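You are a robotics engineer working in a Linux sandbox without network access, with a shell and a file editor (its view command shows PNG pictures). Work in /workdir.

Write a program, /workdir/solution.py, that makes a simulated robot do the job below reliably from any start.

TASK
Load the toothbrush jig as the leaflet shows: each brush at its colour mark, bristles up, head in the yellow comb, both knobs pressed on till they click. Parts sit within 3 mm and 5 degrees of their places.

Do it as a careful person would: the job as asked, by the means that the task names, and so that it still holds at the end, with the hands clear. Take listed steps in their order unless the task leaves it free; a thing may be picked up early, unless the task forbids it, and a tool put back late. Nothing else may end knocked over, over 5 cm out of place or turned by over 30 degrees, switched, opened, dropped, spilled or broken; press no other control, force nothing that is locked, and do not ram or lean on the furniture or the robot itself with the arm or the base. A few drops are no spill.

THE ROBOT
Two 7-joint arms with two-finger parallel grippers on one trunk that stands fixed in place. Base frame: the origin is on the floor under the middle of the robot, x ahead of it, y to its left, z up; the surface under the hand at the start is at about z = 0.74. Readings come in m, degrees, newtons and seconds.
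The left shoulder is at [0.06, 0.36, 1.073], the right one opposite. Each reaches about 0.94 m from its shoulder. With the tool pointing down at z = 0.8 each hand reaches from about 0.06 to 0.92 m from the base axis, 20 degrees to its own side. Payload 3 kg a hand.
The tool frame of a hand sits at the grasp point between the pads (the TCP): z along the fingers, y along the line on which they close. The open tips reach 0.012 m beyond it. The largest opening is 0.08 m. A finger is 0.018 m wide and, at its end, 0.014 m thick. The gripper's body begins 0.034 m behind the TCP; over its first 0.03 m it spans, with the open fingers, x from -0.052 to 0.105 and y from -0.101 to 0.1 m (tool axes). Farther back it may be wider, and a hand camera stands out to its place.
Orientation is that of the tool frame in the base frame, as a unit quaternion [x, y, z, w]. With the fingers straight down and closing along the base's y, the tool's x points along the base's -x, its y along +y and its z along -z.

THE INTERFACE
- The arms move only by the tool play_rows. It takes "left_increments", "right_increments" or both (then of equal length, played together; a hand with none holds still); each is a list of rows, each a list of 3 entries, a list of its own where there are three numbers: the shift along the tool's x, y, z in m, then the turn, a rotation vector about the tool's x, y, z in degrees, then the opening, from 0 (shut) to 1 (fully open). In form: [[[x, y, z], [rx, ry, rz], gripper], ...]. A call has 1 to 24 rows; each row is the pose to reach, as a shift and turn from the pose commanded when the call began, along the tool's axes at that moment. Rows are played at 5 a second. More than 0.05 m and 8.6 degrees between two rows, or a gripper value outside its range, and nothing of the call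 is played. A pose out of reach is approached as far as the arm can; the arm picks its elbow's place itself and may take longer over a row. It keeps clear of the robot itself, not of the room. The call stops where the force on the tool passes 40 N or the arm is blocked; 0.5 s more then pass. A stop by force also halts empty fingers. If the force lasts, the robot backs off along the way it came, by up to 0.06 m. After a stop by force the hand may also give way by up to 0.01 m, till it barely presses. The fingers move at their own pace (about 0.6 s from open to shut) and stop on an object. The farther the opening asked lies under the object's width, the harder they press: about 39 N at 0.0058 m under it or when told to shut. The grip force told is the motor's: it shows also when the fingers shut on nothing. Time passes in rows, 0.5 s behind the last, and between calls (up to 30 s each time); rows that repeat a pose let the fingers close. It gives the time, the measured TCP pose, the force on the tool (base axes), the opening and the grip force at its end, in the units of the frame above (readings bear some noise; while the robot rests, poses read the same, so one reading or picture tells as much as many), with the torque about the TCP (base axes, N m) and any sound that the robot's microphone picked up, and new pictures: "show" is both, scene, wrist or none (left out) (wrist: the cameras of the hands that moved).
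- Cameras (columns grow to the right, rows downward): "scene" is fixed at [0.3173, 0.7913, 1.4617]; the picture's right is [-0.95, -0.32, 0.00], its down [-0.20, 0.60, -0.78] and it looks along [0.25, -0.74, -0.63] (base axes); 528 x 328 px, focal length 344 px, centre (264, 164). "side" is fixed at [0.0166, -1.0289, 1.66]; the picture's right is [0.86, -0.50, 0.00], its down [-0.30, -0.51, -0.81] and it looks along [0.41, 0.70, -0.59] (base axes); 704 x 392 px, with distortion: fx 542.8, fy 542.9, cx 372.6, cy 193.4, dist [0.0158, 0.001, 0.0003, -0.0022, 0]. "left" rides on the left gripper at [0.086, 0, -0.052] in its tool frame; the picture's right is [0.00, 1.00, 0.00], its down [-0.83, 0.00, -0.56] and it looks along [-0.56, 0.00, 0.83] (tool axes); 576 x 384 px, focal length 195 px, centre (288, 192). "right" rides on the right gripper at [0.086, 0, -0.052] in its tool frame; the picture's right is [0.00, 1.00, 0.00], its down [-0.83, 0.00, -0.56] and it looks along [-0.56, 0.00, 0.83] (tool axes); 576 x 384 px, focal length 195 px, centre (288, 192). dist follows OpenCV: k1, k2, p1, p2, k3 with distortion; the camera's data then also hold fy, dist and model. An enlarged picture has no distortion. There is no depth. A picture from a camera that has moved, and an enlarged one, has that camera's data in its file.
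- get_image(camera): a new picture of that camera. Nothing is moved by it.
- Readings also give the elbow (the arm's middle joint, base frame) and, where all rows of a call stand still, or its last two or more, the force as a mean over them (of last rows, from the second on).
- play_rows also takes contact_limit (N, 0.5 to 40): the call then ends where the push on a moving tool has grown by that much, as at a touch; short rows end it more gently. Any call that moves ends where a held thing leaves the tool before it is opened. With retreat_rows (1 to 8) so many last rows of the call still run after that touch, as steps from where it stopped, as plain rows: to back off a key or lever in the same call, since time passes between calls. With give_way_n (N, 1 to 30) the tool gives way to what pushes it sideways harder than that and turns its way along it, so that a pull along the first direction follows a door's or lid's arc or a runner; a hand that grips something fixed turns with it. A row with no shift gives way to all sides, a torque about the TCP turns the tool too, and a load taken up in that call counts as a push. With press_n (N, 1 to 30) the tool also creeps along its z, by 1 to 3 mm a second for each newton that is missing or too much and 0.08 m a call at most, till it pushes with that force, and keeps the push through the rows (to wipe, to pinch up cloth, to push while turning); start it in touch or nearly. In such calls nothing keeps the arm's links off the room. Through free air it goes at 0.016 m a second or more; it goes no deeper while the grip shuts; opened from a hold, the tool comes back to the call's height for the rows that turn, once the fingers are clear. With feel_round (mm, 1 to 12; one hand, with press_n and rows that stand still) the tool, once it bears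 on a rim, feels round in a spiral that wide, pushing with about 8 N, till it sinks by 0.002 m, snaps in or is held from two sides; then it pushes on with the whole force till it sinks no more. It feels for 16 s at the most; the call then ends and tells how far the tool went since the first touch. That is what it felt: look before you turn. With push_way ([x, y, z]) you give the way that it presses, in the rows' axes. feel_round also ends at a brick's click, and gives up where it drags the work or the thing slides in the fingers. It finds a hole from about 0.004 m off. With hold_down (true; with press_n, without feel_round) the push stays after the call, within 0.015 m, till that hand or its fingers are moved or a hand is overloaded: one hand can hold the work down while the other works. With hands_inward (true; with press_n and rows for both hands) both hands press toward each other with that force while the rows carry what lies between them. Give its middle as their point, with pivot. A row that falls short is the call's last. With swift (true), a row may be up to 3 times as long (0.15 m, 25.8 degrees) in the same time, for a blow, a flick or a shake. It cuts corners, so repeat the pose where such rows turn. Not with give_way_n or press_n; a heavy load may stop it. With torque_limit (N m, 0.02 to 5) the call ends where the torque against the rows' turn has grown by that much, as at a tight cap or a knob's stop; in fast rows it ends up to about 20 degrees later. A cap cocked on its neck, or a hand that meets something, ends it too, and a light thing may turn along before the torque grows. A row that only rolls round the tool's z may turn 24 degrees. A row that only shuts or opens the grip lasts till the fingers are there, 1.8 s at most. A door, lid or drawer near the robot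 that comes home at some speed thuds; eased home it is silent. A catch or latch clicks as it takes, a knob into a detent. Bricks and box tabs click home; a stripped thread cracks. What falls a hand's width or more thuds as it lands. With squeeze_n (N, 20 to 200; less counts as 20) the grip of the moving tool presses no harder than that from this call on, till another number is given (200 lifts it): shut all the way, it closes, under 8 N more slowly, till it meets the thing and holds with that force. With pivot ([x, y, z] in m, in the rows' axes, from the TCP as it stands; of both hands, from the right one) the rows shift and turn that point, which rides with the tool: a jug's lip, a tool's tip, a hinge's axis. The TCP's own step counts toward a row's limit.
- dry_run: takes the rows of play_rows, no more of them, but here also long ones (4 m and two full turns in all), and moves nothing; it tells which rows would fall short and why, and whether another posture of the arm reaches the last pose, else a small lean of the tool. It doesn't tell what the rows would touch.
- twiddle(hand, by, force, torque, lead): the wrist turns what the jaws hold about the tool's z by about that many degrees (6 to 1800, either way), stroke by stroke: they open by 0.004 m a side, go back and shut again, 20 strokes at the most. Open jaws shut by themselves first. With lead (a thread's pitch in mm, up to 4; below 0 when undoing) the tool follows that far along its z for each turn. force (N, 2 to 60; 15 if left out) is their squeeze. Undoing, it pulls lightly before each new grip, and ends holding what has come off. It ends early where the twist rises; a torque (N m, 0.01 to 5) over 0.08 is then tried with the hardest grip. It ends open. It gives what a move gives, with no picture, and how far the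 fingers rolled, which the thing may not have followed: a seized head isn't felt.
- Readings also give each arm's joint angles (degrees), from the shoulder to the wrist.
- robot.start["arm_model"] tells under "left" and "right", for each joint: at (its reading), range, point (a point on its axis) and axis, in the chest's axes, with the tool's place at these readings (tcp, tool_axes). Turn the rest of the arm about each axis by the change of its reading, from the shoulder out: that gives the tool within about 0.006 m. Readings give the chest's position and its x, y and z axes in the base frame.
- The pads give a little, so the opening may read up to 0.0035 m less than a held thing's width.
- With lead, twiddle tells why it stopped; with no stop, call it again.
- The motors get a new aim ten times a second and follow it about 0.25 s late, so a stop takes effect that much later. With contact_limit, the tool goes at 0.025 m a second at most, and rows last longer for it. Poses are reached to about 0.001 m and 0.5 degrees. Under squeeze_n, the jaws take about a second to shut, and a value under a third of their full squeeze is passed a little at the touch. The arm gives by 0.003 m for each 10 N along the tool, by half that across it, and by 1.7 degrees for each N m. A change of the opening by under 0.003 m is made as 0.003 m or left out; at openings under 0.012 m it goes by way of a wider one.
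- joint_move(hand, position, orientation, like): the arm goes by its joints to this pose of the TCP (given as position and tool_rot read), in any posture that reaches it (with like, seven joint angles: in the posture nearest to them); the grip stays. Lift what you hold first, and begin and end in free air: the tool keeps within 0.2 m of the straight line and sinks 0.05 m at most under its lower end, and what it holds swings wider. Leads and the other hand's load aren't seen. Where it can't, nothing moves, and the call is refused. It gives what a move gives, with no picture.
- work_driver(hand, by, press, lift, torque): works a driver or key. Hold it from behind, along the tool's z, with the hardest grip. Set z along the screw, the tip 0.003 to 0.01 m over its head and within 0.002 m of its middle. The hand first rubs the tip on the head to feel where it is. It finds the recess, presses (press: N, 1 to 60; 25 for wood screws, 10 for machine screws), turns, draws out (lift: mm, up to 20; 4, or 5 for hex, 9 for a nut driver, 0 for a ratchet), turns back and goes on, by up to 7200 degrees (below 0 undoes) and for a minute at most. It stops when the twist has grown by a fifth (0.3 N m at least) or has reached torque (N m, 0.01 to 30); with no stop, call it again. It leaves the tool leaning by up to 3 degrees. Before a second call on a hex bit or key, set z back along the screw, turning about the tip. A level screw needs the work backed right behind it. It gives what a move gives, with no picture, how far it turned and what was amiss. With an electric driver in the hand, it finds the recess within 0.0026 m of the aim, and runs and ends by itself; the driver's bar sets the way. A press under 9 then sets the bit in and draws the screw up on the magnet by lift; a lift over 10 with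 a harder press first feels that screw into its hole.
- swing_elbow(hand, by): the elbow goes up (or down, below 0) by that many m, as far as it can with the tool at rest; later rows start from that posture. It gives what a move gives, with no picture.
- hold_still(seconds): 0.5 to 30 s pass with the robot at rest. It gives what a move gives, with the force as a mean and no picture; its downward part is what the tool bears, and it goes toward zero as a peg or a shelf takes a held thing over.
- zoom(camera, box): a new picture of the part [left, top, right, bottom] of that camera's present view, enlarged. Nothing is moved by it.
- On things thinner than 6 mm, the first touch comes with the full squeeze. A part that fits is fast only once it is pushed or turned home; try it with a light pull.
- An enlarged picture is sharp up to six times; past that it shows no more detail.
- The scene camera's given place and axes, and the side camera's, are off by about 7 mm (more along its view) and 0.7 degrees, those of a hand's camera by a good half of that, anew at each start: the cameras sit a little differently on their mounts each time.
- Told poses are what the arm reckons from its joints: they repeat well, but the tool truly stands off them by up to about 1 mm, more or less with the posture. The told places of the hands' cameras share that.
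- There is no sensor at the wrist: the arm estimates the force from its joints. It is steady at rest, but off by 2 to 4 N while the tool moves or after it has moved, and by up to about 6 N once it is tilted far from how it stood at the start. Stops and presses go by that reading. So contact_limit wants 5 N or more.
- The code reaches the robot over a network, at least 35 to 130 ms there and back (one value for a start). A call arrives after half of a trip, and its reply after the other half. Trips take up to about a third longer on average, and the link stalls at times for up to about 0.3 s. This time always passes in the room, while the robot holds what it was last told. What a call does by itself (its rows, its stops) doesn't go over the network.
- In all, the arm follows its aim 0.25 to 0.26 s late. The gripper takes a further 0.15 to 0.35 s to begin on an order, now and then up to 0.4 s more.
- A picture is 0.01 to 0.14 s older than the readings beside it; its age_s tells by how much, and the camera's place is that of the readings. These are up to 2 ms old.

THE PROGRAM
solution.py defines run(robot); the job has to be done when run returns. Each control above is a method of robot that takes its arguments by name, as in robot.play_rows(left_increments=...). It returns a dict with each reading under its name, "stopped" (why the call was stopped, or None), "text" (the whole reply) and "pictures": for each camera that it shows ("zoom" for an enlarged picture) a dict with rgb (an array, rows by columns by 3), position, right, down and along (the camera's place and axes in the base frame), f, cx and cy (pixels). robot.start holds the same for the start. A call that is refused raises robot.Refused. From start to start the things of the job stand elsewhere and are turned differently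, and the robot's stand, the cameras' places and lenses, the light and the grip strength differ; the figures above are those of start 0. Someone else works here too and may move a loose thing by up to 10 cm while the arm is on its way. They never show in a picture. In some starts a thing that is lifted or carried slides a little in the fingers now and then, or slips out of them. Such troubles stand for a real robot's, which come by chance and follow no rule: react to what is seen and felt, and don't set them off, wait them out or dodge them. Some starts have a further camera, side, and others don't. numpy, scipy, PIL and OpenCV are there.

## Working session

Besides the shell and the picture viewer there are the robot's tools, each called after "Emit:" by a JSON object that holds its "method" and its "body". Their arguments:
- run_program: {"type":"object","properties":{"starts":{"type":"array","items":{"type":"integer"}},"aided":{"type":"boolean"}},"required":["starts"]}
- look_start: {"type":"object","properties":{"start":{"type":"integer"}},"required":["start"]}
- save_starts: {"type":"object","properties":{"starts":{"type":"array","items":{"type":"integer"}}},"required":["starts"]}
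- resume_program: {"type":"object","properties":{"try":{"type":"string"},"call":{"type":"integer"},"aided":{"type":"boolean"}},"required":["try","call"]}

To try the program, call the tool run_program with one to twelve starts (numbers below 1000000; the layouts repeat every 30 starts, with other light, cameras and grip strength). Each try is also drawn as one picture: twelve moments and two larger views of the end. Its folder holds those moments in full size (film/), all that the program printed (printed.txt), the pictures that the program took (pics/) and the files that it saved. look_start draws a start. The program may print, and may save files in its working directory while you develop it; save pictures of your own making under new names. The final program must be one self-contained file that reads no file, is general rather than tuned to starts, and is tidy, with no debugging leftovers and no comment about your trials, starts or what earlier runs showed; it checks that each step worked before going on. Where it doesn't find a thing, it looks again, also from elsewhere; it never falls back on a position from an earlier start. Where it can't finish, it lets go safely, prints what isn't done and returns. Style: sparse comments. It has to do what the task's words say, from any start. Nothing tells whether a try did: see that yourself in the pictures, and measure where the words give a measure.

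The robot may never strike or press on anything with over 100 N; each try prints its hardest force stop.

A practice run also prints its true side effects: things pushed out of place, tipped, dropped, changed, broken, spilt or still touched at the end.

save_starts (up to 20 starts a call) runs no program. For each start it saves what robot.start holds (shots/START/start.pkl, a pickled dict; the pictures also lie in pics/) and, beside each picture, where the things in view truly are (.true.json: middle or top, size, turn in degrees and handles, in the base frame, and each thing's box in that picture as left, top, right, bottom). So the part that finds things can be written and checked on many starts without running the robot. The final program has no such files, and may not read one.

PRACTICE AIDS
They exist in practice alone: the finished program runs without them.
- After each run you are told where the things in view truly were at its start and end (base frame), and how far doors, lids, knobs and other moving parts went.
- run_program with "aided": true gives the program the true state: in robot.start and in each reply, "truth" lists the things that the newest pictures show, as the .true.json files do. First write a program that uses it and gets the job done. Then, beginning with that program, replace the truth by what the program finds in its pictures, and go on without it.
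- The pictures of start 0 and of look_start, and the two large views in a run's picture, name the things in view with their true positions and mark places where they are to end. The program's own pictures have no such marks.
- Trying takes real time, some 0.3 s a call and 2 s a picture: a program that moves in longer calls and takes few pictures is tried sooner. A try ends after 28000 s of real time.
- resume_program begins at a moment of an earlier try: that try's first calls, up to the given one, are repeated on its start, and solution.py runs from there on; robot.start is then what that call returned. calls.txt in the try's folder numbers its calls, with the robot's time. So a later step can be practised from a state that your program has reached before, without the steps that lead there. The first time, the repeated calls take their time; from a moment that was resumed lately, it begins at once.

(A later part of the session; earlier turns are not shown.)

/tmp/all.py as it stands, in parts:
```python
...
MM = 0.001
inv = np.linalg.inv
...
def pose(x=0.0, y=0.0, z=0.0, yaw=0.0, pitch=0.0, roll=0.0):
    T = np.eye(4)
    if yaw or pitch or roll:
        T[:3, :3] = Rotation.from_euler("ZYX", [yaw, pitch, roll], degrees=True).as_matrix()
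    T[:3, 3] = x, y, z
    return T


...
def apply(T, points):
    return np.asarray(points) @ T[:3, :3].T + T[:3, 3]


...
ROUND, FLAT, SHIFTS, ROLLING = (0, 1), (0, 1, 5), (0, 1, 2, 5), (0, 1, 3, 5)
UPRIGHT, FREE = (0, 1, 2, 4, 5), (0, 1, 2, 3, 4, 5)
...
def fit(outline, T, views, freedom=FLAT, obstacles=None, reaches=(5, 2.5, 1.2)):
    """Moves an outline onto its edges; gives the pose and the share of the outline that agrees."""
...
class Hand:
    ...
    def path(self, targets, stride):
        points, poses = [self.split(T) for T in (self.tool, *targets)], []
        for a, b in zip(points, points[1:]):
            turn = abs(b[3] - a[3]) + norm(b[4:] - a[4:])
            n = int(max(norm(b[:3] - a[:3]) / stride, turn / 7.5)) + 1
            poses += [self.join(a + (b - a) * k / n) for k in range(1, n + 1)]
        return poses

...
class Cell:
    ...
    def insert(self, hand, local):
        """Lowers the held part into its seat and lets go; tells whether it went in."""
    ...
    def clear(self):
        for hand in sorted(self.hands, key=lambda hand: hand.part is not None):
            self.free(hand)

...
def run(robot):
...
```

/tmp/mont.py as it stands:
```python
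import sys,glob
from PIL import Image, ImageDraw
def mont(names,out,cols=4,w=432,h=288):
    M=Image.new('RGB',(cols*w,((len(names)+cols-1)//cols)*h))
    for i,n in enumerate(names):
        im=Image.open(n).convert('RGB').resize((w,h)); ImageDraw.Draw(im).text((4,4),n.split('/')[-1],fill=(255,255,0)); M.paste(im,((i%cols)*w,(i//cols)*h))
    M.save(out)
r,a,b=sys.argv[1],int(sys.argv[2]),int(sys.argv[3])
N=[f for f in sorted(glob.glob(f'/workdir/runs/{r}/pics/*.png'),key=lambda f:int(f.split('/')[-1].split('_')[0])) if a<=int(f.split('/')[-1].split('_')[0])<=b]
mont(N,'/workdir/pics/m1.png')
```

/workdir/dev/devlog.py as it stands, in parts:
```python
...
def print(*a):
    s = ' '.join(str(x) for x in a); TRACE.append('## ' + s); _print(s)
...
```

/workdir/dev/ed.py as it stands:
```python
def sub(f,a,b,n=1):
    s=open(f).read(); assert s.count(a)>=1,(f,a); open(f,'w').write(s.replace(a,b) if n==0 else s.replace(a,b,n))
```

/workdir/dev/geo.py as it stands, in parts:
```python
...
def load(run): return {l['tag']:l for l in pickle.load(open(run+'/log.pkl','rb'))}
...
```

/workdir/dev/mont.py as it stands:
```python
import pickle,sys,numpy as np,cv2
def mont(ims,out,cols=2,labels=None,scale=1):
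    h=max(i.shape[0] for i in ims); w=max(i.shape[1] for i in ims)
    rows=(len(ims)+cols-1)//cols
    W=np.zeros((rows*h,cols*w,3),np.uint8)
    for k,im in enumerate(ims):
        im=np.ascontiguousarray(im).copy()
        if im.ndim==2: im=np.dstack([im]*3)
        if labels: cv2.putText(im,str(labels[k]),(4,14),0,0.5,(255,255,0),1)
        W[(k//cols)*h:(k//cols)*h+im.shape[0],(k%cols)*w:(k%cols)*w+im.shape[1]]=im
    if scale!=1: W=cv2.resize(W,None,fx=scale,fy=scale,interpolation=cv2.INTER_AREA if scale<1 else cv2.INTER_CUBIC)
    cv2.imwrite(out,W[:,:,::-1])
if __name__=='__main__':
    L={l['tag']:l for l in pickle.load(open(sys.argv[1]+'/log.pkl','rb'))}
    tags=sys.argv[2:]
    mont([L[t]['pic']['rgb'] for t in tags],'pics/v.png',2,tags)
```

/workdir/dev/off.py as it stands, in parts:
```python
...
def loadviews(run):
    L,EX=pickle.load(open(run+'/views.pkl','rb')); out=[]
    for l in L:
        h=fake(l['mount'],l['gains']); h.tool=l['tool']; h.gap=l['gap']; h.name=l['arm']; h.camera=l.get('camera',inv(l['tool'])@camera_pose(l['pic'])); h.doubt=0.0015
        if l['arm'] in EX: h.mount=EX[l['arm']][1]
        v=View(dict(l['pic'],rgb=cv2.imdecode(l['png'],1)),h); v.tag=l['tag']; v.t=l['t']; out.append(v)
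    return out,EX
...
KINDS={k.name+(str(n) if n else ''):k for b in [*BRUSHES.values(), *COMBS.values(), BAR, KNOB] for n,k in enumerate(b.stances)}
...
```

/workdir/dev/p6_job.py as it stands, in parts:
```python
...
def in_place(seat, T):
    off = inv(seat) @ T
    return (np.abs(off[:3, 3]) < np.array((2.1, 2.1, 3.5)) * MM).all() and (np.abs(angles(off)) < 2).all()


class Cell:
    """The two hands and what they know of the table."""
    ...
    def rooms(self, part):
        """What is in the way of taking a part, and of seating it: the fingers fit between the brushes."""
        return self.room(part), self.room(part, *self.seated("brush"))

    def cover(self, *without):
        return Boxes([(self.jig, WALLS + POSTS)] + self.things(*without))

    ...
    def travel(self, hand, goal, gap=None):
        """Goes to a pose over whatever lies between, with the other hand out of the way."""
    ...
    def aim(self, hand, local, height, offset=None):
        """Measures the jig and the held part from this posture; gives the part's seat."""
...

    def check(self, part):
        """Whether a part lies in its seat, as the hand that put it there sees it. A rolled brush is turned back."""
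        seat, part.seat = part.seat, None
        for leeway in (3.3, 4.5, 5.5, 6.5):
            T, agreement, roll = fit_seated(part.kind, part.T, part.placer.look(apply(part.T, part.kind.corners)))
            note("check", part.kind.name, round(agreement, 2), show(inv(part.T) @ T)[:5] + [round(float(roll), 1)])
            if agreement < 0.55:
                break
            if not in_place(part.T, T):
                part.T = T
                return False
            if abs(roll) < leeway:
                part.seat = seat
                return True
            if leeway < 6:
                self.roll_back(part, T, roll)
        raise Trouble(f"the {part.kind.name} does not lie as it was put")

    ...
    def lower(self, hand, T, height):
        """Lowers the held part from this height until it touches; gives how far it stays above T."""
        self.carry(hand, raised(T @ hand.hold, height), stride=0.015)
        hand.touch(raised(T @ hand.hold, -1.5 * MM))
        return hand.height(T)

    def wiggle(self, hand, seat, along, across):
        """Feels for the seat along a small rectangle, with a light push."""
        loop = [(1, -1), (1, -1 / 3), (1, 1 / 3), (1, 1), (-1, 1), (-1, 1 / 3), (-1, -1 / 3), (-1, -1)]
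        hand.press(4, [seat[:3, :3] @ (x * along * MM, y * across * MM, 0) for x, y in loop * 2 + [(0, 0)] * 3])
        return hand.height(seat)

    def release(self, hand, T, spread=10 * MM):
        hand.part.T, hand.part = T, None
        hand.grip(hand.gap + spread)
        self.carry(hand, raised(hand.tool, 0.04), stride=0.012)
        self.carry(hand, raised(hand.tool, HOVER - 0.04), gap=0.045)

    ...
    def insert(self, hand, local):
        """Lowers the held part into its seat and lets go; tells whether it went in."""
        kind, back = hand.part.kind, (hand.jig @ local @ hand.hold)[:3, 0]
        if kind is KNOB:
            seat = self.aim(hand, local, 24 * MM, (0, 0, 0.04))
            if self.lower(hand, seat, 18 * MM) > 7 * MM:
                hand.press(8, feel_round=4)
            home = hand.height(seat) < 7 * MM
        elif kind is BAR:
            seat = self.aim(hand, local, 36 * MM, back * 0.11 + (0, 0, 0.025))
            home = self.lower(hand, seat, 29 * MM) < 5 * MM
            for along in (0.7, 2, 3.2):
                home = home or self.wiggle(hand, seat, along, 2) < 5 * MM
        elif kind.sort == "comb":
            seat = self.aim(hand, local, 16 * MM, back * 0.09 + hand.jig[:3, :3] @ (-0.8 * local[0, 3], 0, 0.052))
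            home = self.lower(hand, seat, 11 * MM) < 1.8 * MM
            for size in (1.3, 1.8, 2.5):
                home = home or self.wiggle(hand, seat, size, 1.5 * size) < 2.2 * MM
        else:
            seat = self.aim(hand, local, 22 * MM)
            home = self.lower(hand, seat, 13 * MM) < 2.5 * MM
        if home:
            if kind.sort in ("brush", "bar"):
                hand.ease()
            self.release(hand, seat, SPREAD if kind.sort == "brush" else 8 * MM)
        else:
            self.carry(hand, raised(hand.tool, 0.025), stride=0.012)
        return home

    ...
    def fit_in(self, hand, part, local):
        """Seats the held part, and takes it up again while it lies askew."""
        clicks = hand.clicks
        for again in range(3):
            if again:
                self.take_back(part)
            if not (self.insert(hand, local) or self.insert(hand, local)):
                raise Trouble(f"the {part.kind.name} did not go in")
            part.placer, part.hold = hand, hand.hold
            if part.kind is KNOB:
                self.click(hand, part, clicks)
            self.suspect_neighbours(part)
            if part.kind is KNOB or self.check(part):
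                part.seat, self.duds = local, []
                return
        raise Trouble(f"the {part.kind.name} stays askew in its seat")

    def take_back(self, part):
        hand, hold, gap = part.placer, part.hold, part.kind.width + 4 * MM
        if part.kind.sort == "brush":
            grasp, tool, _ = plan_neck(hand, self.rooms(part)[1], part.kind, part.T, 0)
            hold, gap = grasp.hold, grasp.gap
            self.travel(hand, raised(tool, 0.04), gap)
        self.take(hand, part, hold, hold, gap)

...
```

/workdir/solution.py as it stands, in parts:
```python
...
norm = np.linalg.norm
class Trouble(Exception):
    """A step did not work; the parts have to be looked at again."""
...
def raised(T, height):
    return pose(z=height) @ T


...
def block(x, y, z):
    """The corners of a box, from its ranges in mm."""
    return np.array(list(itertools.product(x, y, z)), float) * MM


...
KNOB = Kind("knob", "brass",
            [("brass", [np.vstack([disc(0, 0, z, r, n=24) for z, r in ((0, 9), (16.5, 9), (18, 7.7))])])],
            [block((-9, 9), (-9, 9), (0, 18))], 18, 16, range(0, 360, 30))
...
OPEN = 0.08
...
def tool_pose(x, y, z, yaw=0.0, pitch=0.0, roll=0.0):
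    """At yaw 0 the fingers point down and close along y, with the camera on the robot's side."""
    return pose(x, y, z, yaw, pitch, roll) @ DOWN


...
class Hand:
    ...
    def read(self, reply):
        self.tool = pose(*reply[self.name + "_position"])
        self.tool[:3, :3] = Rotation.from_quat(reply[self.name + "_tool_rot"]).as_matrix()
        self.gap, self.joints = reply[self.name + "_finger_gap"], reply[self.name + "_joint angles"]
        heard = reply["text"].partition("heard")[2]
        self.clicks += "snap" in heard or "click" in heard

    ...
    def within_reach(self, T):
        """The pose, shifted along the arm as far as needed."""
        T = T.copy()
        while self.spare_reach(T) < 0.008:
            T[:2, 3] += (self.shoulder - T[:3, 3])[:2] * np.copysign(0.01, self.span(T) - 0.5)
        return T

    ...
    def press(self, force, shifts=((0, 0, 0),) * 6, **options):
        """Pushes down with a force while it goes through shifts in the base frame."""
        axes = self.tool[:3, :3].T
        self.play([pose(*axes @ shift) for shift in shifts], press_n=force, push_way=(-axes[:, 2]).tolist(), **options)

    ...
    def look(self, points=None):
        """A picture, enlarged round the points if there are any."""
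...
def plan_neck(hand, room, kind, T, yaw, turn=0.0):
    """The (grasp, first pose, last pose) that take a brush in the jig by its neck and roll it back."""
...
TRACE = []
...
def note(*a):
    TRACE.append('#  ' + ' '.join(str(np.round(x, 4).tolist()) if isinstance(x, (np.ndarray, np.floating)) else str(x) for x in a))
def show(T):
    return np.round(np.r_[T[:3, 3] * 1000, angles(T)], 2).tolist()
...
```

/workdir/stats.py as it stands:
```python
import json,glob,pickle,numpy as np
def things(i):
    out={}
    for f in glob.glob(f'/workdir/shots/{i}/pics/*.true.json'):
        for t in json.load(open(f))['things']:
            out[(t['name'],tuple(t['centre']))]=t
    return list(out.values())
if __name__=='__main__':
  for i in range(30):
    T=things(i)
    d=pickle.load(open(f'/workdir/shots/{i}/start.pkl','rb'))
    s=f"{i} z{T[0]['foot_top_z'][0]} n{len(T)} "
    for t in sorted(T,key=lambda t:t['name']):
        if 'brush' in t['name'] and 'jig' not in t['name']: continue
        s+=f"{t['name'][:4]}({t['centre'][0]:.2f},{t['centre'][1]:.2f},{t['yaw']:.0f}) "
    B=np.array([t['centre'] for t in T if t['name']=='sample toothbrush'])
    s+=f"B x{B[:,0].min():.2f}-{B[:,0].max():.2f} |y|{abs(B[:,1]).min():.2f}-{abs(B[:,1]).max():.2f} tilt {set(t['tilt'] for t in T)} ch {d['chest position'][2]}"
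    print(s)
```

```bash
cd /workdir && cat > dev/rc.py <<'E'
import sys; sys.path.insert(0,'/workdir/dev')
from off import *
from multiprocessing import Pool
def work(run):
    rows=[]
    try: V,EX=loadviews(run); F=EX['fits']
    except Exception as e: return rows
    done=set()
    for i,f in enumerate(F[:-1]):
        if f['kind'].endswith(' comb') and tuple(f['freedom'])==FLAT and tuple(f['reaches'])==(5,2.5,1.2) and len(f['own'][0])==1 and abs(f['T'][2,3]-0.750)<0.003 and len(f['views'])==1 and f['views'][0] not in done:
            v=V[f['views'][0]]; v.own=f['own'][0]; k=KINDS[f['kind']]; done.add(f['views'][0]); T=f['T']
            res=[fit(k.outline,T@pose(z=abs(s)*3.8*MM,pitch=s*1.4),[v]) for s in (0,1,-1)]
            U,a=fit(k.outline,T,[v],UPRIGHT)
            rows.append((run[14:],i,f['kind'][:6],f['t'],[round(float(a),2) for _,a in res],round(float(a),2),np.round(apply(inv(T)@U,[(-.15,0,0),(.15,0,0)])[:,2]/MM,1).tolist(),f['views'][0]))
            v.shades.clear()
    return rows
if __name__=='__main__':
    runs=[r for p in sys.argv[1:] for r in sorted(glob.glob('/workdir/runs/'+p+'*'))]
    R=[r for rows in Pool(2).map(work,runs,1) for r in rows]
    pickle.dump(R,open('/tmp/combs.pkl','wb')); print(len(R))
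    R.sort(key=lambda r:r[4][0]-max(r[4][1:]))
    for r in R[:22]: print(*r)
    print(np.round(np.percentile([r[4][0]-max(r[4][1:]) for r in R],[5,10,25,50,75,90]),2))
    for r in R:
        if r[0][-7:] in('start63','start78','start89','tart103','tart102') and r[2]=='yellow' and r[0][:3] in('035','039','040','042','050'): print('*',*r)
E
time python3 dev/rc.py 035 036 037 038 039 04 05
```

```text
162
040_start89 282 yellow 715.3 [0.9, 0.81, 0.91] 0.89 [-0.5, 2.6] 106
042_start103 124 yellow 249.4 [0.91, 0.81, 0.92] 0.91 [-0.2, 1.3] 45
050_start102 75 yellow 158.5 [0.91, 0.86, 0.92] 0.92 [-0.1, 4.1] 33
035_start63 150 yellow 372.8 [0.91, 0.82, 0.91] 0.89 [-0.6, 3.8] 56
038_start75 129 yellow 352.2 [0.93, 0.86, 0.93] 0.94 [-0.8, 2.3] 57
035_start60 67 blue c 122.8 [0.86, 0.85, 0.82] 0.88 [-0.6, 0.5] 29
049_start110 60 blue c 106.1 [0.89, 0.88, 0.82] 0.91 [-1.1, 0.6] 26
036_start62 60 blue c 107.9 [0.87, 0.85, 0.82] 0.88 [-0.6, 0.9] 26
037_start70 67 blue c 137.4 [0.92, 0.84, 0.9] 0.92 [1.1, 2.2] 29
050_start116 60 blue c 112.5 [0.9, 0.88, 0.8] 0.9 [-0.6, -0.1] 26
038_start69 115 blue c 291.5 [0.88, 0.85, 0.79] 0.88 [-0.6, 0.6] 47
038_start69 122 blue c 307.9 [0.88, 0.85, 0.79] 0.89 [-0.1, 0.7] 50
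038_start77 60 blue c 116.7 [0.91, 0.88, 0.83] 0.91 [0.4, 0.3] 26
042_start110 60 blue c 104.2 [0.91, 0.88, 0.82] 0.91 [-0.7, 0.1] 26
049_start107 60 blue c 100.4 [0.89, 0.86, 0.83] 0.89 [-0.1, -0.1] 26
050_start119 96 blue c 206.1 [0.9, 0.8, 0.87] 0.9 [-0.0, 0.2] 39
035_start65 134 blue c 342.6 [0.93, 0.84, 0.89] 0.93 [-0.1, -1.1] 56
037_start69 136 blue c 341.4 [0.89, 0.85, 0.78] 0.88 [-0.8, 0.7] 53
038_start76 60 blue c 116.5 [0.92, 0.83, 0.88] 0.93 [0.2, 0.3] 26
042_start110 157 yellow 430.7 [0.9, 0.86, 0.82] 0.9 [-1.9, -0.5] 66
049_start113 60 blue c 116.6 [0.9, 0.82, 0.86] 0.9 [0.2, -0.4] 26
037_start67 96 blue c 205.9 [0.91, 0.86, 0.8] 0.91 [-1.4, 0.4] 38
[0.02 0.04 0.06 0.1  0.13 0.15]
* 040_start89 282 yellow 715.3 [0.9, 0.81, 0.91] 0.89 [-0.5, 2.6] 106
* 042_start103 124 yellow 249.4 [0.91, 0.81, 0.92] 0.91 [-0.2, 1.3] 45
* 050_start102 75 yellow 158.5 [0.91, 0.86, 0.92] 0.92 [-0.1, 4.1] 33
* 035_start63 150 yellow 372.8 [0.91, 0.82, 0.91] 0.89 [-0.6, 3.8] 56
* 039_start78 116 yellow 269.3 [0.91, 0.77, 0.77] 0.92 [-2.0, 0.2] 48
* 040_start89 131 yellow 316.6 [0.9, 0.76, 0.76] 0.9 [-0.5, -2.2] 52
* 040_start89 196 yellow 472.7 [0.89, 0.73, 0.74] 0.88 [-1.1, -2.8] 74
real	0m46.961s
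user	1m26.849s
sys	0m3.529s
```

```bash
cd /workdir/dev && mkdir -p v6 && cp p*.py v6/ && cat t_truth.py build.sh ed.py && python3 - <<'E'
from ed import sub
sub('p6_job.py','''            home = self.lower(hand, seat, 11 * MM) < 1.8 * MM
            for size in (1.3, 1.8, 2.5):
                home = home or self.wiggle(hand, seat, size, 1.5 * size) < 2.2 * MM
''','''            height = self.lower(hand, seat, 11 * MM)
            for size in (1.3, 1.8, 2.5):
                if height > 1.2 * MM:
                    height = self.wiggle(hand, seat, size, 1.5 * size)
            home = height < 2.2 * MM
''')
sub('p6_job.py','''    def check(self, part):
''','''    def check_ends(self, comb):
        """Whether both ends of a comb have sunk into their sockets, as seen along it and from in front."""
        hand, (x, y, z) = comb.placer, comb.T[:3, 3]
        views = [hand.look(apply(comb.T, comb.kind.corners))]
        self.travel(hand, hand.within_reach(tool_pose(x - 0.06, y, z + 0.09, 0, -10)), OPEN)
        views += [hand.look(apply(comb.T, block((30 * s, 160 * s), (-12, 12), (0, 34)))) for s in (1, -1)]
        T, agreement = fit(comb.kind.outline, comb.T, views, UPRIGHT, self.cover(comb), (8, 4, 2, 1.2))
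        ends = apply(inv(comb.T) @ T, [(comb.kind.half * s, 0, 0) for s in (1, -1)])[:, 2]
        note("ends", comb.kind.name, round(agreement, 2), show(inv(comb.T) @ T), np.round(ends / MM, 1))
        if agreement < 0.55:
            raise Trouble(f"the {comb.kind.name} does not lie as it was put")
        if np.ptp(ends) < 2.5 * MM and in_place(comb.T, T):
            return True
        comb.T = T
        return False

    def check(self, part):
''')
sub('p6_job.py','''            if part.kind is KNOB or self.check(part):
''','''            if part.kind is KNOB or (self.check_ends if part.kind.sort == "comb" else self.check)(part):
''')
sub('p6_job.py','''            grasp, tool, _ = plan_neck(hand, self.rooms(part)[1], part.kind, part.T, 0)
            hold, gap = grasp.hold, grasp.gap
            self.travel(hand, raised(tool, 0.04), gap)
        self.take''','''            grasp, _, _ = plan_neck(hand, self.rooms(part)[1], part.kind, part.T, 0)
            hold, gap = grasp.hold, grasp.gap
        self.travel(hand, raised(part.T @ hold, 0.04), gap)
        self.take''')
E
cat > t_comb.py <<'E'


_insert = Cell.insert
COUNT = collections.Counter()
def forced_insert(self, hand, local):
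    kind = hand.part.kind
    COUNT[kind.name] += 1
    if kind.sort != 'comb' or COUNT[kind.name] > 2: return _insert(self, hand, local)
    rng = np.random.default_rng(int(abs(self.jig[1, 3]) * 1e6) + sum(COUNT.values()))
    back = (hand.jig @ local @ hand.hold)[:3, 0]
    seat = self.aim(hand, local, 16 * MM, back * 0.09 + hand.jig[:3, :3] @ (-0.8 * local[0, 3], 0, 0.052))
    s, e = rng.choice([-1, 1], 2)
    off = pose(2.2 * MM * s) if rng.random() < 0.6 else pose(-0.15 * e) @ pose(yaw=0.45 * s) @ pose(0.15 * e)
    note('forced', show(off))
    self.lower(hand, seat @ off, 11 * MM)
    hand.press(4)
    hand.height(seat)
    self.release(hand, seat, 8 * MM)
    return True
Cell.insert = forced_insert
_ends = Cell.check_ends
def told_ends(self, comb):
    r = _ends(self, comb)
    t = comb.placer.robot.get_image(camera='scene').get('truth', [])
    print('ENDS', r, TRACE[-1][8:], [(x['name'], x.get('middle') or x.get('top'), x.get('tilt')) for x in t if 'comb' in x['name'] and ('neck' in x['name']) == (comb.kind.colour == 'yellow')])
    return r
Cell.check_ends = told_ends
_steps = Cell.open_steps
Cell.open_steps = lambda self: [s for s in _steps(self) if s[0].sort == 'comb']
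E
./build.sh t_comb.py; python3 -c "import ast;ast.parse(open('../solution.py').read())"; python3 -c "
import json,glob
f=glob.glob('/workdir/shots/*/pics/*scene.true.json')[0]
print(str(json.load(open(f)))[:900])"
```

```text
class Spy:
    def __init__(self, robot): self._r = robot; self.truth = None
    def __getattr__(self, name):
        a = getattr(self._r, name)
        if name not in ('zoom', 'get_image'): return a
        def call(**k):
            r = a(**k); self.truth = r.get('truth'); return r
        return call
SPY = {}
_run0 = run
def run(robot):
    SPY['r'] = Spy(robot); _run0(SPY['r'])
    r = robot.get_image(camera='scene')
    if r.get('truth'):
        B = sorted((t for t in r['truth'] if 'toothbrush' in t['name'] and 'jig' not in t['name']), key=lambda t: -t['centre'][1])
        print('END tilts', [t.get('tilt') for t in B], 'others', [(t['name'], t.get('tilt')) for t in r['truth'] if t not in B and t.get('tilt')])
_fs = fit_seated
def fit_seated(kind, T, view):
    S, a, roll = _fs(kind, T, view)
    B = [t for t in SPY['r'].truth or [] if 'toothbrush' in t['name'] and abs(t['centre'][0] - T[0, 3]) < 0.02 and abs(t['centre'][2] - 0.775) < 0.015]
    if kind.sort == 'brush' and B:
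        B.sort(key=lambda t: -t['centre'][1]); me = min(B, key=lambda t: abs(t['centre'][1] - T[1, 3]))
        note('TRUTH', kind.colour, view.hand.name, view.index, round(float(a), 2), round(float(roll), 1), me.get('tilt'), [t.get('tilt') for t in B])
    return S, a, roll
#!/bin/bash
# build.sh [test.py] : development build with logging
cd /workdir/dev; cat p[0-9]*.py $1 devlog.py > ../solution.py; python3 -m py_compile ../solution.py
def sub(f,a,b,n=1):
    s=open(f).read(); assert s.count(a)>=1,(f,a); open(f,'w').write(s.replace(a,b) if n==0 else s.replace(a,b,n))
{'time_s': 0.0, 'things': [{'name': 'handle comb', 'centre': [0.434, 0.065, 0.753], 'size': [0.312, 0.014, 0.026], 'yaw': 109.0, 'tilt': 0, 'foot_top_z': [0.74, 0.766], 'box': [296, 140, 329, 205]}, {'name': 'neck comb', 'centre': [0.815, 0.105, 0.753], 'size': [0.312, 0.014, 0.026], 'yaw': -92.0, 'tilt': 0, 'foot_top_z': [0.74, 0.766], 'box': [166, 137, 207, 201]}, {'name': 'sample toothbrush', 'centre': [0.357, 0.33, 0.749], 'size': [0.186, 0.014, 0.018], 'yaw': 91.0, 'tilt': 0, 'foot_top_z': [0.74, 0.758], 'box': [333, 210, 340, 267]}, {'name': 'sample toothbrush', 'centre': [0.45, -0.22, 0.749], 'size': [0.186, 0.014, 0.018], 'yaw': 129.0, 'tilt': 0, 'foot_top_z': [0.74, 0.758], 'box': [296, 116, 326, 138]}, {'name': 'sample toothbrush', 'centre': [0.678, 0.395, 0.749], 'size': [0.186, 0.014, 0.018], 'yaw': 96.0, 'tilt': 0, 'foot_top_z': [0.74, 0.759], 'box': [195, 213, 213, 272]}, {
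```

```bash
cd /workdir/dev && sed -i "s/(x\['name'\], x.get('middle') or x.get('top'), x.get('tilt'))/(x['centre'], x['foot_top_z'], x.get('tilt'))/" t_comb.py && ./build.sh t_comb.py && echo ok
```

```text
ok
```

Emit:
{"method": "run_program", "body": {"starts": [102,103,89,63], "aided": true}}

```text
start 102: the program ran to its end; ended at 233 s after 148 calls; force stops 0; side effects: none; picture: runs/051_start102/film.png
truly, at the start (base frame, m): handle comb middle [0.401, 0.083, 0.753], turned 78.0 degrees; neck comb middle [0.811, 0.019, 0.753], turned -90.0 degrees; sample toothbrush middle [0.382, 0.375, 0.749], turned 168.0 degrees; sample toothbrush middle [0.469, -0.178, 0.749], turned 170.0 degrees; sample toothbrush middle [0.666, 0.345, 0.749], turned 85.0 degrees; sample toothbrush middle [0.596, -0.256, 0.749], turned 86.0 degrees; sample toothbrush middle [0.804, 0.392, 0.749], turned -75.0 degrees; sample toothbrush middle [0.753, -0.228, 0.749], turned 87.0 degrees; sample toothbrush middle [0.544, 0.325, 0.749], turned -97.0 degrees; sample toothbrush middle [0.841, -0.326, 0.749], turned 113.0 degrees; sample toothbrush middle [0.674, -0.246, 0.749], turned 107.0 degrees; sample toothbrush middle [0.731, 0.425, 0.749], turned -95.0 degrees; keeper bar middle [0.873, 0.165, 0.745], turned -93.0 degrees; push knob middle [0.501, 0.127, 0.749], turned -67.0 degrees; push knob middle [0.545, -0.06, 0.749], turned 59.0 degrees
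truly, at the end (base frame, m): handle comb middle [0.635, 0.051, 0.763], turned 90.0 degrees; neck comb middle [0.732, 0.05, 0.763], turned -90.0 degrees; sample toothbrush middle [0.382, 0.375, 0.749], turned 168.0 degrees; sample toothbrush middle [0.469, -0.178, 0.749], turned 170.0 degrees; sample toothbrush middle [0.666, 0.345, 0.749], turned 85.0 degrees; sample toothbrush middle [0.596, -0.256, 0.749], turned 86.0 degrees; sample toothbrush middle [0.804, 0.392, 0.749], turned -75.0 degrees; sample toothbrush middle [0.753, -0.228, 0.749], turned 87.0 degrees; sample toothbrush middle [0.544, 0.325, 0.749], turned -97.0 degrees; sample toothbrush middle [0.841, -0.326, 0.749], turned 113.0 degrees; sample toothbrush middle [0.674, -0.246, 0.749], turned 107.0 degrees; sample toothbrush middle [0.731, 0.425, 0.749], turned -95.0 degrees; keeper bar middle [0.873, 0.165, 0.745], turned -93.0 degrees; push knob middle [0.501, 0.127, 0.749], turned -67.0 degrees; push knob middle [0.545, -0.06, 0.749], turned 59.0 degrees
ENDS False blue comb 0.96 [1.67, -1.92, 7.84, -0.41, 0.05, -0.0] [7.7, 8.0] [([0.637, 0.052, 0.771], [0.758, 0.784], 0)]
ENDS False blue comb 0.95 [0.59, -1.51, 4.01, -0.36, -1.49, 0.01] [8.1, -0.0] [([0.636, 0.051, 0.767], [0.75, 0.784], 2)]
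ENDS True blue comb 0.94 [0.25, -0.75, -0.05, -0.08, 0.05, -0.0] [-0.2, 0.1] [([0.635, 0.051, 0.763], [0.75, 0.776], 0)]
ENDS True yellow comb 0.92 [-0.63, -0.44, -0.86, 0.0, 0.03, 0.0] [-0.9, -0.8] [([0.732, 0.05, 0.763], [0.75, 0.776], 0)]
The jig is loaded.
real 191 cpu 29

start 103: the program ran to its end; ended at 308 s after 192 calls; force stops 0; side effects: none; picture: runs/051_start103/film.png
truly, at the start (base frame, m): handle comb middle [0.5, -0.017, 0.753], turned -69.0 degrees; neck comb middle [0.824, -0.02, 0.753], turned -90.0 degrees; sample toothbrush middle [0.497, 0.269, 0.749], turned -129.0 degrees; sample toothbrush middle [0.421, -0.31, 0.749], turned -81.0 degrees; sample toothbrush middle [0.675, 0.374, 0.749], turned 91.0 degrees; sample toothbrush middle [0.539, -0.276, 0.749], turned -78.0 degrees; sample toothbrush middle [0.884, 0.273, 0.749], turned -24.0 degrees; sample toothbrush middle [0.761, -0.278, 0.749], turned 85.0 degrees; sample toothbrush middle [0.598, 0.328, 0.749], turned 81.0 degrees; sample toothbrush middle [0.857, -0.343, 0.749], turned 107.0 degrees; sample toothbrush middle [0.661, -0.297, 0.749], turned -64.0 degrees; sample toothbrush middle [0.753, 0.454, 0.749], turned -118.0 degrees; keeper bar middle [0.871, 0.035, 0.745], turned -91.0 degrees; push knob middle [0.399, 0.082, 0.749], turned 2.0 degrees; push knob middle [0.399, -0.102, 0.749], turned 55.0 degrees
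truly, at the end (base frame, m): handle comb middle [0.634, 0.05, 0.763], turned -90.0 degrees; neck comb middle [0.732, 0.051, 0.763], turned -90.0 degrees; sample toothbrush middle [0.497, 0.269, 0.749], turned -129.0 degrees; sample toothbrush middle [0.421, -0.31, 0.749], turned -81.0 degrees; sample toothbrush middle [0.675, 0.374, 0.749], turned 91.0 degrees; sample toothbrush middle [0.539, -0.276, 0.749], turned -78.0 degrees; sample toothbrush middle [0.884, 0.273, 0.749], turned -24.0 degrees; sample toothbrush middle [0.761, -0.278, 0.749], turned 85.0 degrees; sample toothbrush middle [0.598, 0.328, 0.749], turned 81.0 degrees; sample toothbrush middle [0.857, -0.343, 0.749], turned 107.0 degrees; sample toothbrush middle [0.661, -0.297, 0.749], turned -64.0 degrees; sample toothbrush middle [0.753, 0.454, 0.749], turned -118.0 degrees; keeper bar middle [0.871, 0.035, 0.745], turned -91.0 degrees; push knob middle [0.399, -0.102, 0.749], turned 55.0 degrees
ENDS False blue comb 0.97 [-0.71, -1.69, 3.69, 0.51, 1.52, 0.01] [-0.5, 7.8] [([0.637, 0.05, 0.767], [0.75, 0.784], 2)]
ENDS False blue comb 0.96 [-3.43, -0.66, 3.55, -0.01, 1.48, -0.0] [-0.5, 7.6] [([0.635, 0.047, 0.767], [0.75, 0.784], 1)]
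ENDS True blue comb 0.96 [0.01, -0.12, -0.51, 0.04, -0.03, -0.0] [-0.4, -0.6] [([0.634, 0.05, 0.763], [0.75, 0.776], 0)]
ENDS False yellow comb 0.92 [2.12, -2.5, 3.34, -0.36, -1.56, 0.0] [7.6, -0.9] [([0.733, 0.052, 0.767], [0.75, 0.784], 2)]
ENDS False yellow comb 0.93 [1.26, 0.8, 3.28, 0.73, -1.58, -0.01] [7.6, -1.0] [([0.73, 0.051, 0.767], [0.75, 0.784], 2)]
ENDS True yellow comb 0.9 [0.56, -1.32, -0.81, -0.05, -0.05, 0.0] [-0.7, -0.9] [([0.732, 0.051, 0.763], [0.75, 0.776], 0)]
The jig is loaded.
real 235 cpu 31

start 89: the program ran to its end; ended at 634 s after 344 calls; force stops 0; side effects: none; picture: runs/051_start89/film.png
truly, at the start (base frame, m): handle comb middle [0.436, 0.016, 0.753], turned -44.0 degrees; neck comb middle [0.819, 0.072, 0.753], turned -95.0 degrees; sample toothbrush middle [0.342, 0.235, 0.749], turned -128.0 degrees; sample toothbrush middle [0.477, -0.257, 0.749], turned -117.0 degrees; sample toothbrush middle [0.658, 0.439, 0.749], turned 98.0 degrees; sample toothbrush middle [0.604, -0.333, 0.749], turned 90.0 degrees; sample toothbrush middle [0.844, 0.405, 0.749], turned -72.0 degrees; sample toothbrush middle [0.738, -0.297, 0.749], turned 100.0 degrees; sample toothbrush middle [0.531, 0.415, 0.749], turned 58.0 degrees; sample toothbrush middle [0.846, -0.362, 0.749], turned -131.0 degrees; sample toothbrush middle [0.66, -0.225, 0.749], turned -83.0 degrees; sample toothbrush middle [0.745, 0.346, 0.749], turned -79.0 degrees; keeper bar middle [0.877, 0.05, 0.745], turned -90.0 degrees; push knob middle [0.542, 0.273, 0.749], turned -53.0 degrees; push knob middle [0.386, -0.186, 0.749], turned -140.0 degrees
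truly, at the end (base frame, m): handle comb middle [0.635, 0.049, 0.763], turned -90.0 degrees; neck comb middle [0.732, 0.051, 0.763], turned 90.0 degrees; sample toothbrush middle [0.342, 0.235, 0.749], turned -128.0 degrees; sample toothbrush middle [0.477, -0.257, 0.749], turned -117.0 degrees; sample toothbrush middle [0.658, 0.439, 0.749], turned 98.0 degrees; sample toothbrush middle [0.604, -0.333, 0.749], turned 90.0 degrees; sample toothbrush middle [0.844, 0.405, 0.749], turned -72.0 degrees; sample toothbrush middle [0.738, -0.297, 0.749], turned 100.0 degrees; sample toothbrush middle [0.531, 0.415, 0.749], turned 58.0 degrees; sample toothbrush middle [0.846, -0.362, 0.749], turned -131.0 degrees; sample toothbrush middle [0.66, -0.225, 0.749], turned -83.0 degrees; sample toothbrush middle [0.745, 0.346, 0.749], turned -79.0 degrees; keeper bar middle [0.877, 0.05, 0.745], turned -90.0 degrees; push knob middle [0.542, 0.273, 0.749], turned -53.0 degrees; push knob middle [0.386, -0.186, 0.749], turned -140.0 degrees
ENDS False blue comb 0.96 [-2.14, 1.76, 4.58, -0.59, 1.67, -0.01] [0.0, 9.1] [([0.633, 0.048, 0.767], [0.75, 0.784], 2)]
ENDS False blue comb 0.94 [0.8, 1.01, 4.34, 0.33, -1.39, -0.0] [8.1, 0.6] [([0.634, 0.05, 0.767], [0.75, 0.784], 2)]
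ENDS True blue comb 0.94 [-0.15, -0.5, 0.37, -0.14, 0.16, -0.0] [-0.1, 0.8] [([0.635, 0.049, 0.763], [0.75, 0.776], 0)]
ENDS False yellow comb 0.9 [-2.09, -0.7, 3.16, 0.37, 1.44, 0.0] [-0.8, 7.1] [([0.731, 0.051, 0.767], [0.75, 0.784], 2)]
ENDS False yellow comb 0.92 [0.58, 0.77, 6.52, 0.24, -0.09, -0.0] [6.8, 6.3] [([0.732, 0.049, 0.771], [0.758, 0.784], 0)]
Looking again: the yellow comb slipped out of the fingers.
ENDS True yellow comb 0.89 [0.93, -1.03, -1.07, -0.12, 0.14, -0.0] [-1.4, -0.7] [([0.732, 0.051, 0.763], [0.75, 0.776], 0)]
The jig is loaded.
real 478 cpu 76

start 63: the program ran to its end; ended at 310 s after 189 calls; force stops 0; side effects: none; picture: runs/051_start63/film.png
truly, at the start (base frame, m): handle comb middle [0.434, 0.065, 0.753], turned 109.0 degrees; neck comb middle [0.815, 0.105, 0.753], turned -92.0 degrees; sample toothbrush middle [0.357, 0.33, 0.749], turned 91.0 degrees; sample toothbrush middle [0.45, -0.22, 0.749], turned 129.0 degrees; sample toothbrush middle [0.678, 0.395, 0.749], turned 96.0 degrees; sample toothbrush middle [0.594, -0.179, 0.749], turned 87.0 degrees; sample toothbrush middle [0.818, 0.405, 0.749], turned 89.0 degrees; sample toothbrush middle [0.725, -0.274, 0.749], turned 89.0 degrees; sample toothbrush middle [0.625, 0.47, 0.749], turned -93.0 degrees; sample toothbrush middle [0.864, -0.209, 0.749], turned -61.0 degrees; sample toothbrush middle [0.66, -0.288, 0.749], turned -104.0 degrees; sample toothbrush middle [0.748, 0.462, 0.749], turned -80.0 degrees; keeper bar middle [0.879, 0.16, 0.745], turned -89.0 degrees; push knob middle [0.644, -0.108, 0.749], turned 114.0 degrees
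truly, at the end (base frame, m): handle comb middle [0.635, 0.1, 0.763], turned 90.0 degrees; neck comb middle [0.732, 0.1, 0.763], turned -90.0 degrees; sample toothbrush middle [0.357, 0.33, 0.749], turned 91.0 degrees; sample toothbrush middle [0.45, -0.22, 0.749], turned 129.0 degrees; sample toothbrush middle [0.678, 0.395, 0.749], turned 96.0 degrees; sample toothbrush middle [0.594, -0.179, 0.749], turned 87.0 degrees; sample toothbrush middle [0.818, 0.405, 0.749], turned 89.0 degrees; sample toothbrush middle [0.725, -0.274, 0.749], turned 89.0 degrees; sample toothbrush middle [0.625, 0.47, 0.749], turned -93.0 degrees; sample toothbrush middle [0.864, -0.209, 0.749], turned -61.0 degrees; sample toothbrush middle [0.66, -0.288, 0.749], turned -104.0 degrees; sample toothbrush middle [0.748, 0.462, 0.749], turned -80.0 degrees; keeper bar middle [0.879, 0.16, 0.745], turned -89.0 degrees; push knob middle [0.644, -0.108, 0.749], turned 114.0 degrees
ENDS False blue comb 0.96 [0.94, 1.09, 4.21, 0.55, -1.65, -0.01] [8.7, -0.3] [([0.633, 0.101, 0.767], [0.75, 0.784], 2)]
ENDS False blue comb 0.96 [2.53, -0.43, 8.28, -0.32, -0.1, 0.0] [8.6, 8.0] [([0.634, 0.103, 0.771], [0.758, 0.784], 0)]
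ENDS True blue comb 0.94 [0.18, -0.56, -0.06, -0.09, -0.11, 0.0] [0.2, -0.4] [([0.635, 0.1, 0.763], [0.75, 0.776], 0)]
ENDS False yellow comb 0.92 [4.47, -1.49, 3.11, 0.08, -1.62, -0.0] [7.5, -1.3] [([0.732, 0.104, 0.767], [0.75, 0.784], 2)]
ENDS False yellow comb 0.92 [-0.32, -1.47, 3.18, -0.13, 1.29, -0.0] [-0.3, 6.7] [([0.732, 0.1, 0.767], [0.75, 0.784], 2)]
ENDS True yellow comb 0.9 [0.78, -1.56, -1.21, -0.07, -0.14, 0.0] [-0.8, -1.6] [([0.732, 0.1, 0.763], [0.75, 0.776], 0)]
The jig is loaded.
real 241 cpu 31
```

```bash
cd /workdir/dev && python3 - <<'E'
from ed import sub
sub('p6_job.py','''        if np.ptp(ends) < 2.5 * MM and in_place(comb.T, T):
''','''        if np.ptp(ends) < 3 * MM and norm((T - comb.T)[:3, 3]) < 4.5 * MM:
''')
E
python3 final.py && cp ../solution.py clean_v6.py
```

```text
never read: ['_', '__init__', 'run']
1811 lines; long: []
['open']
```

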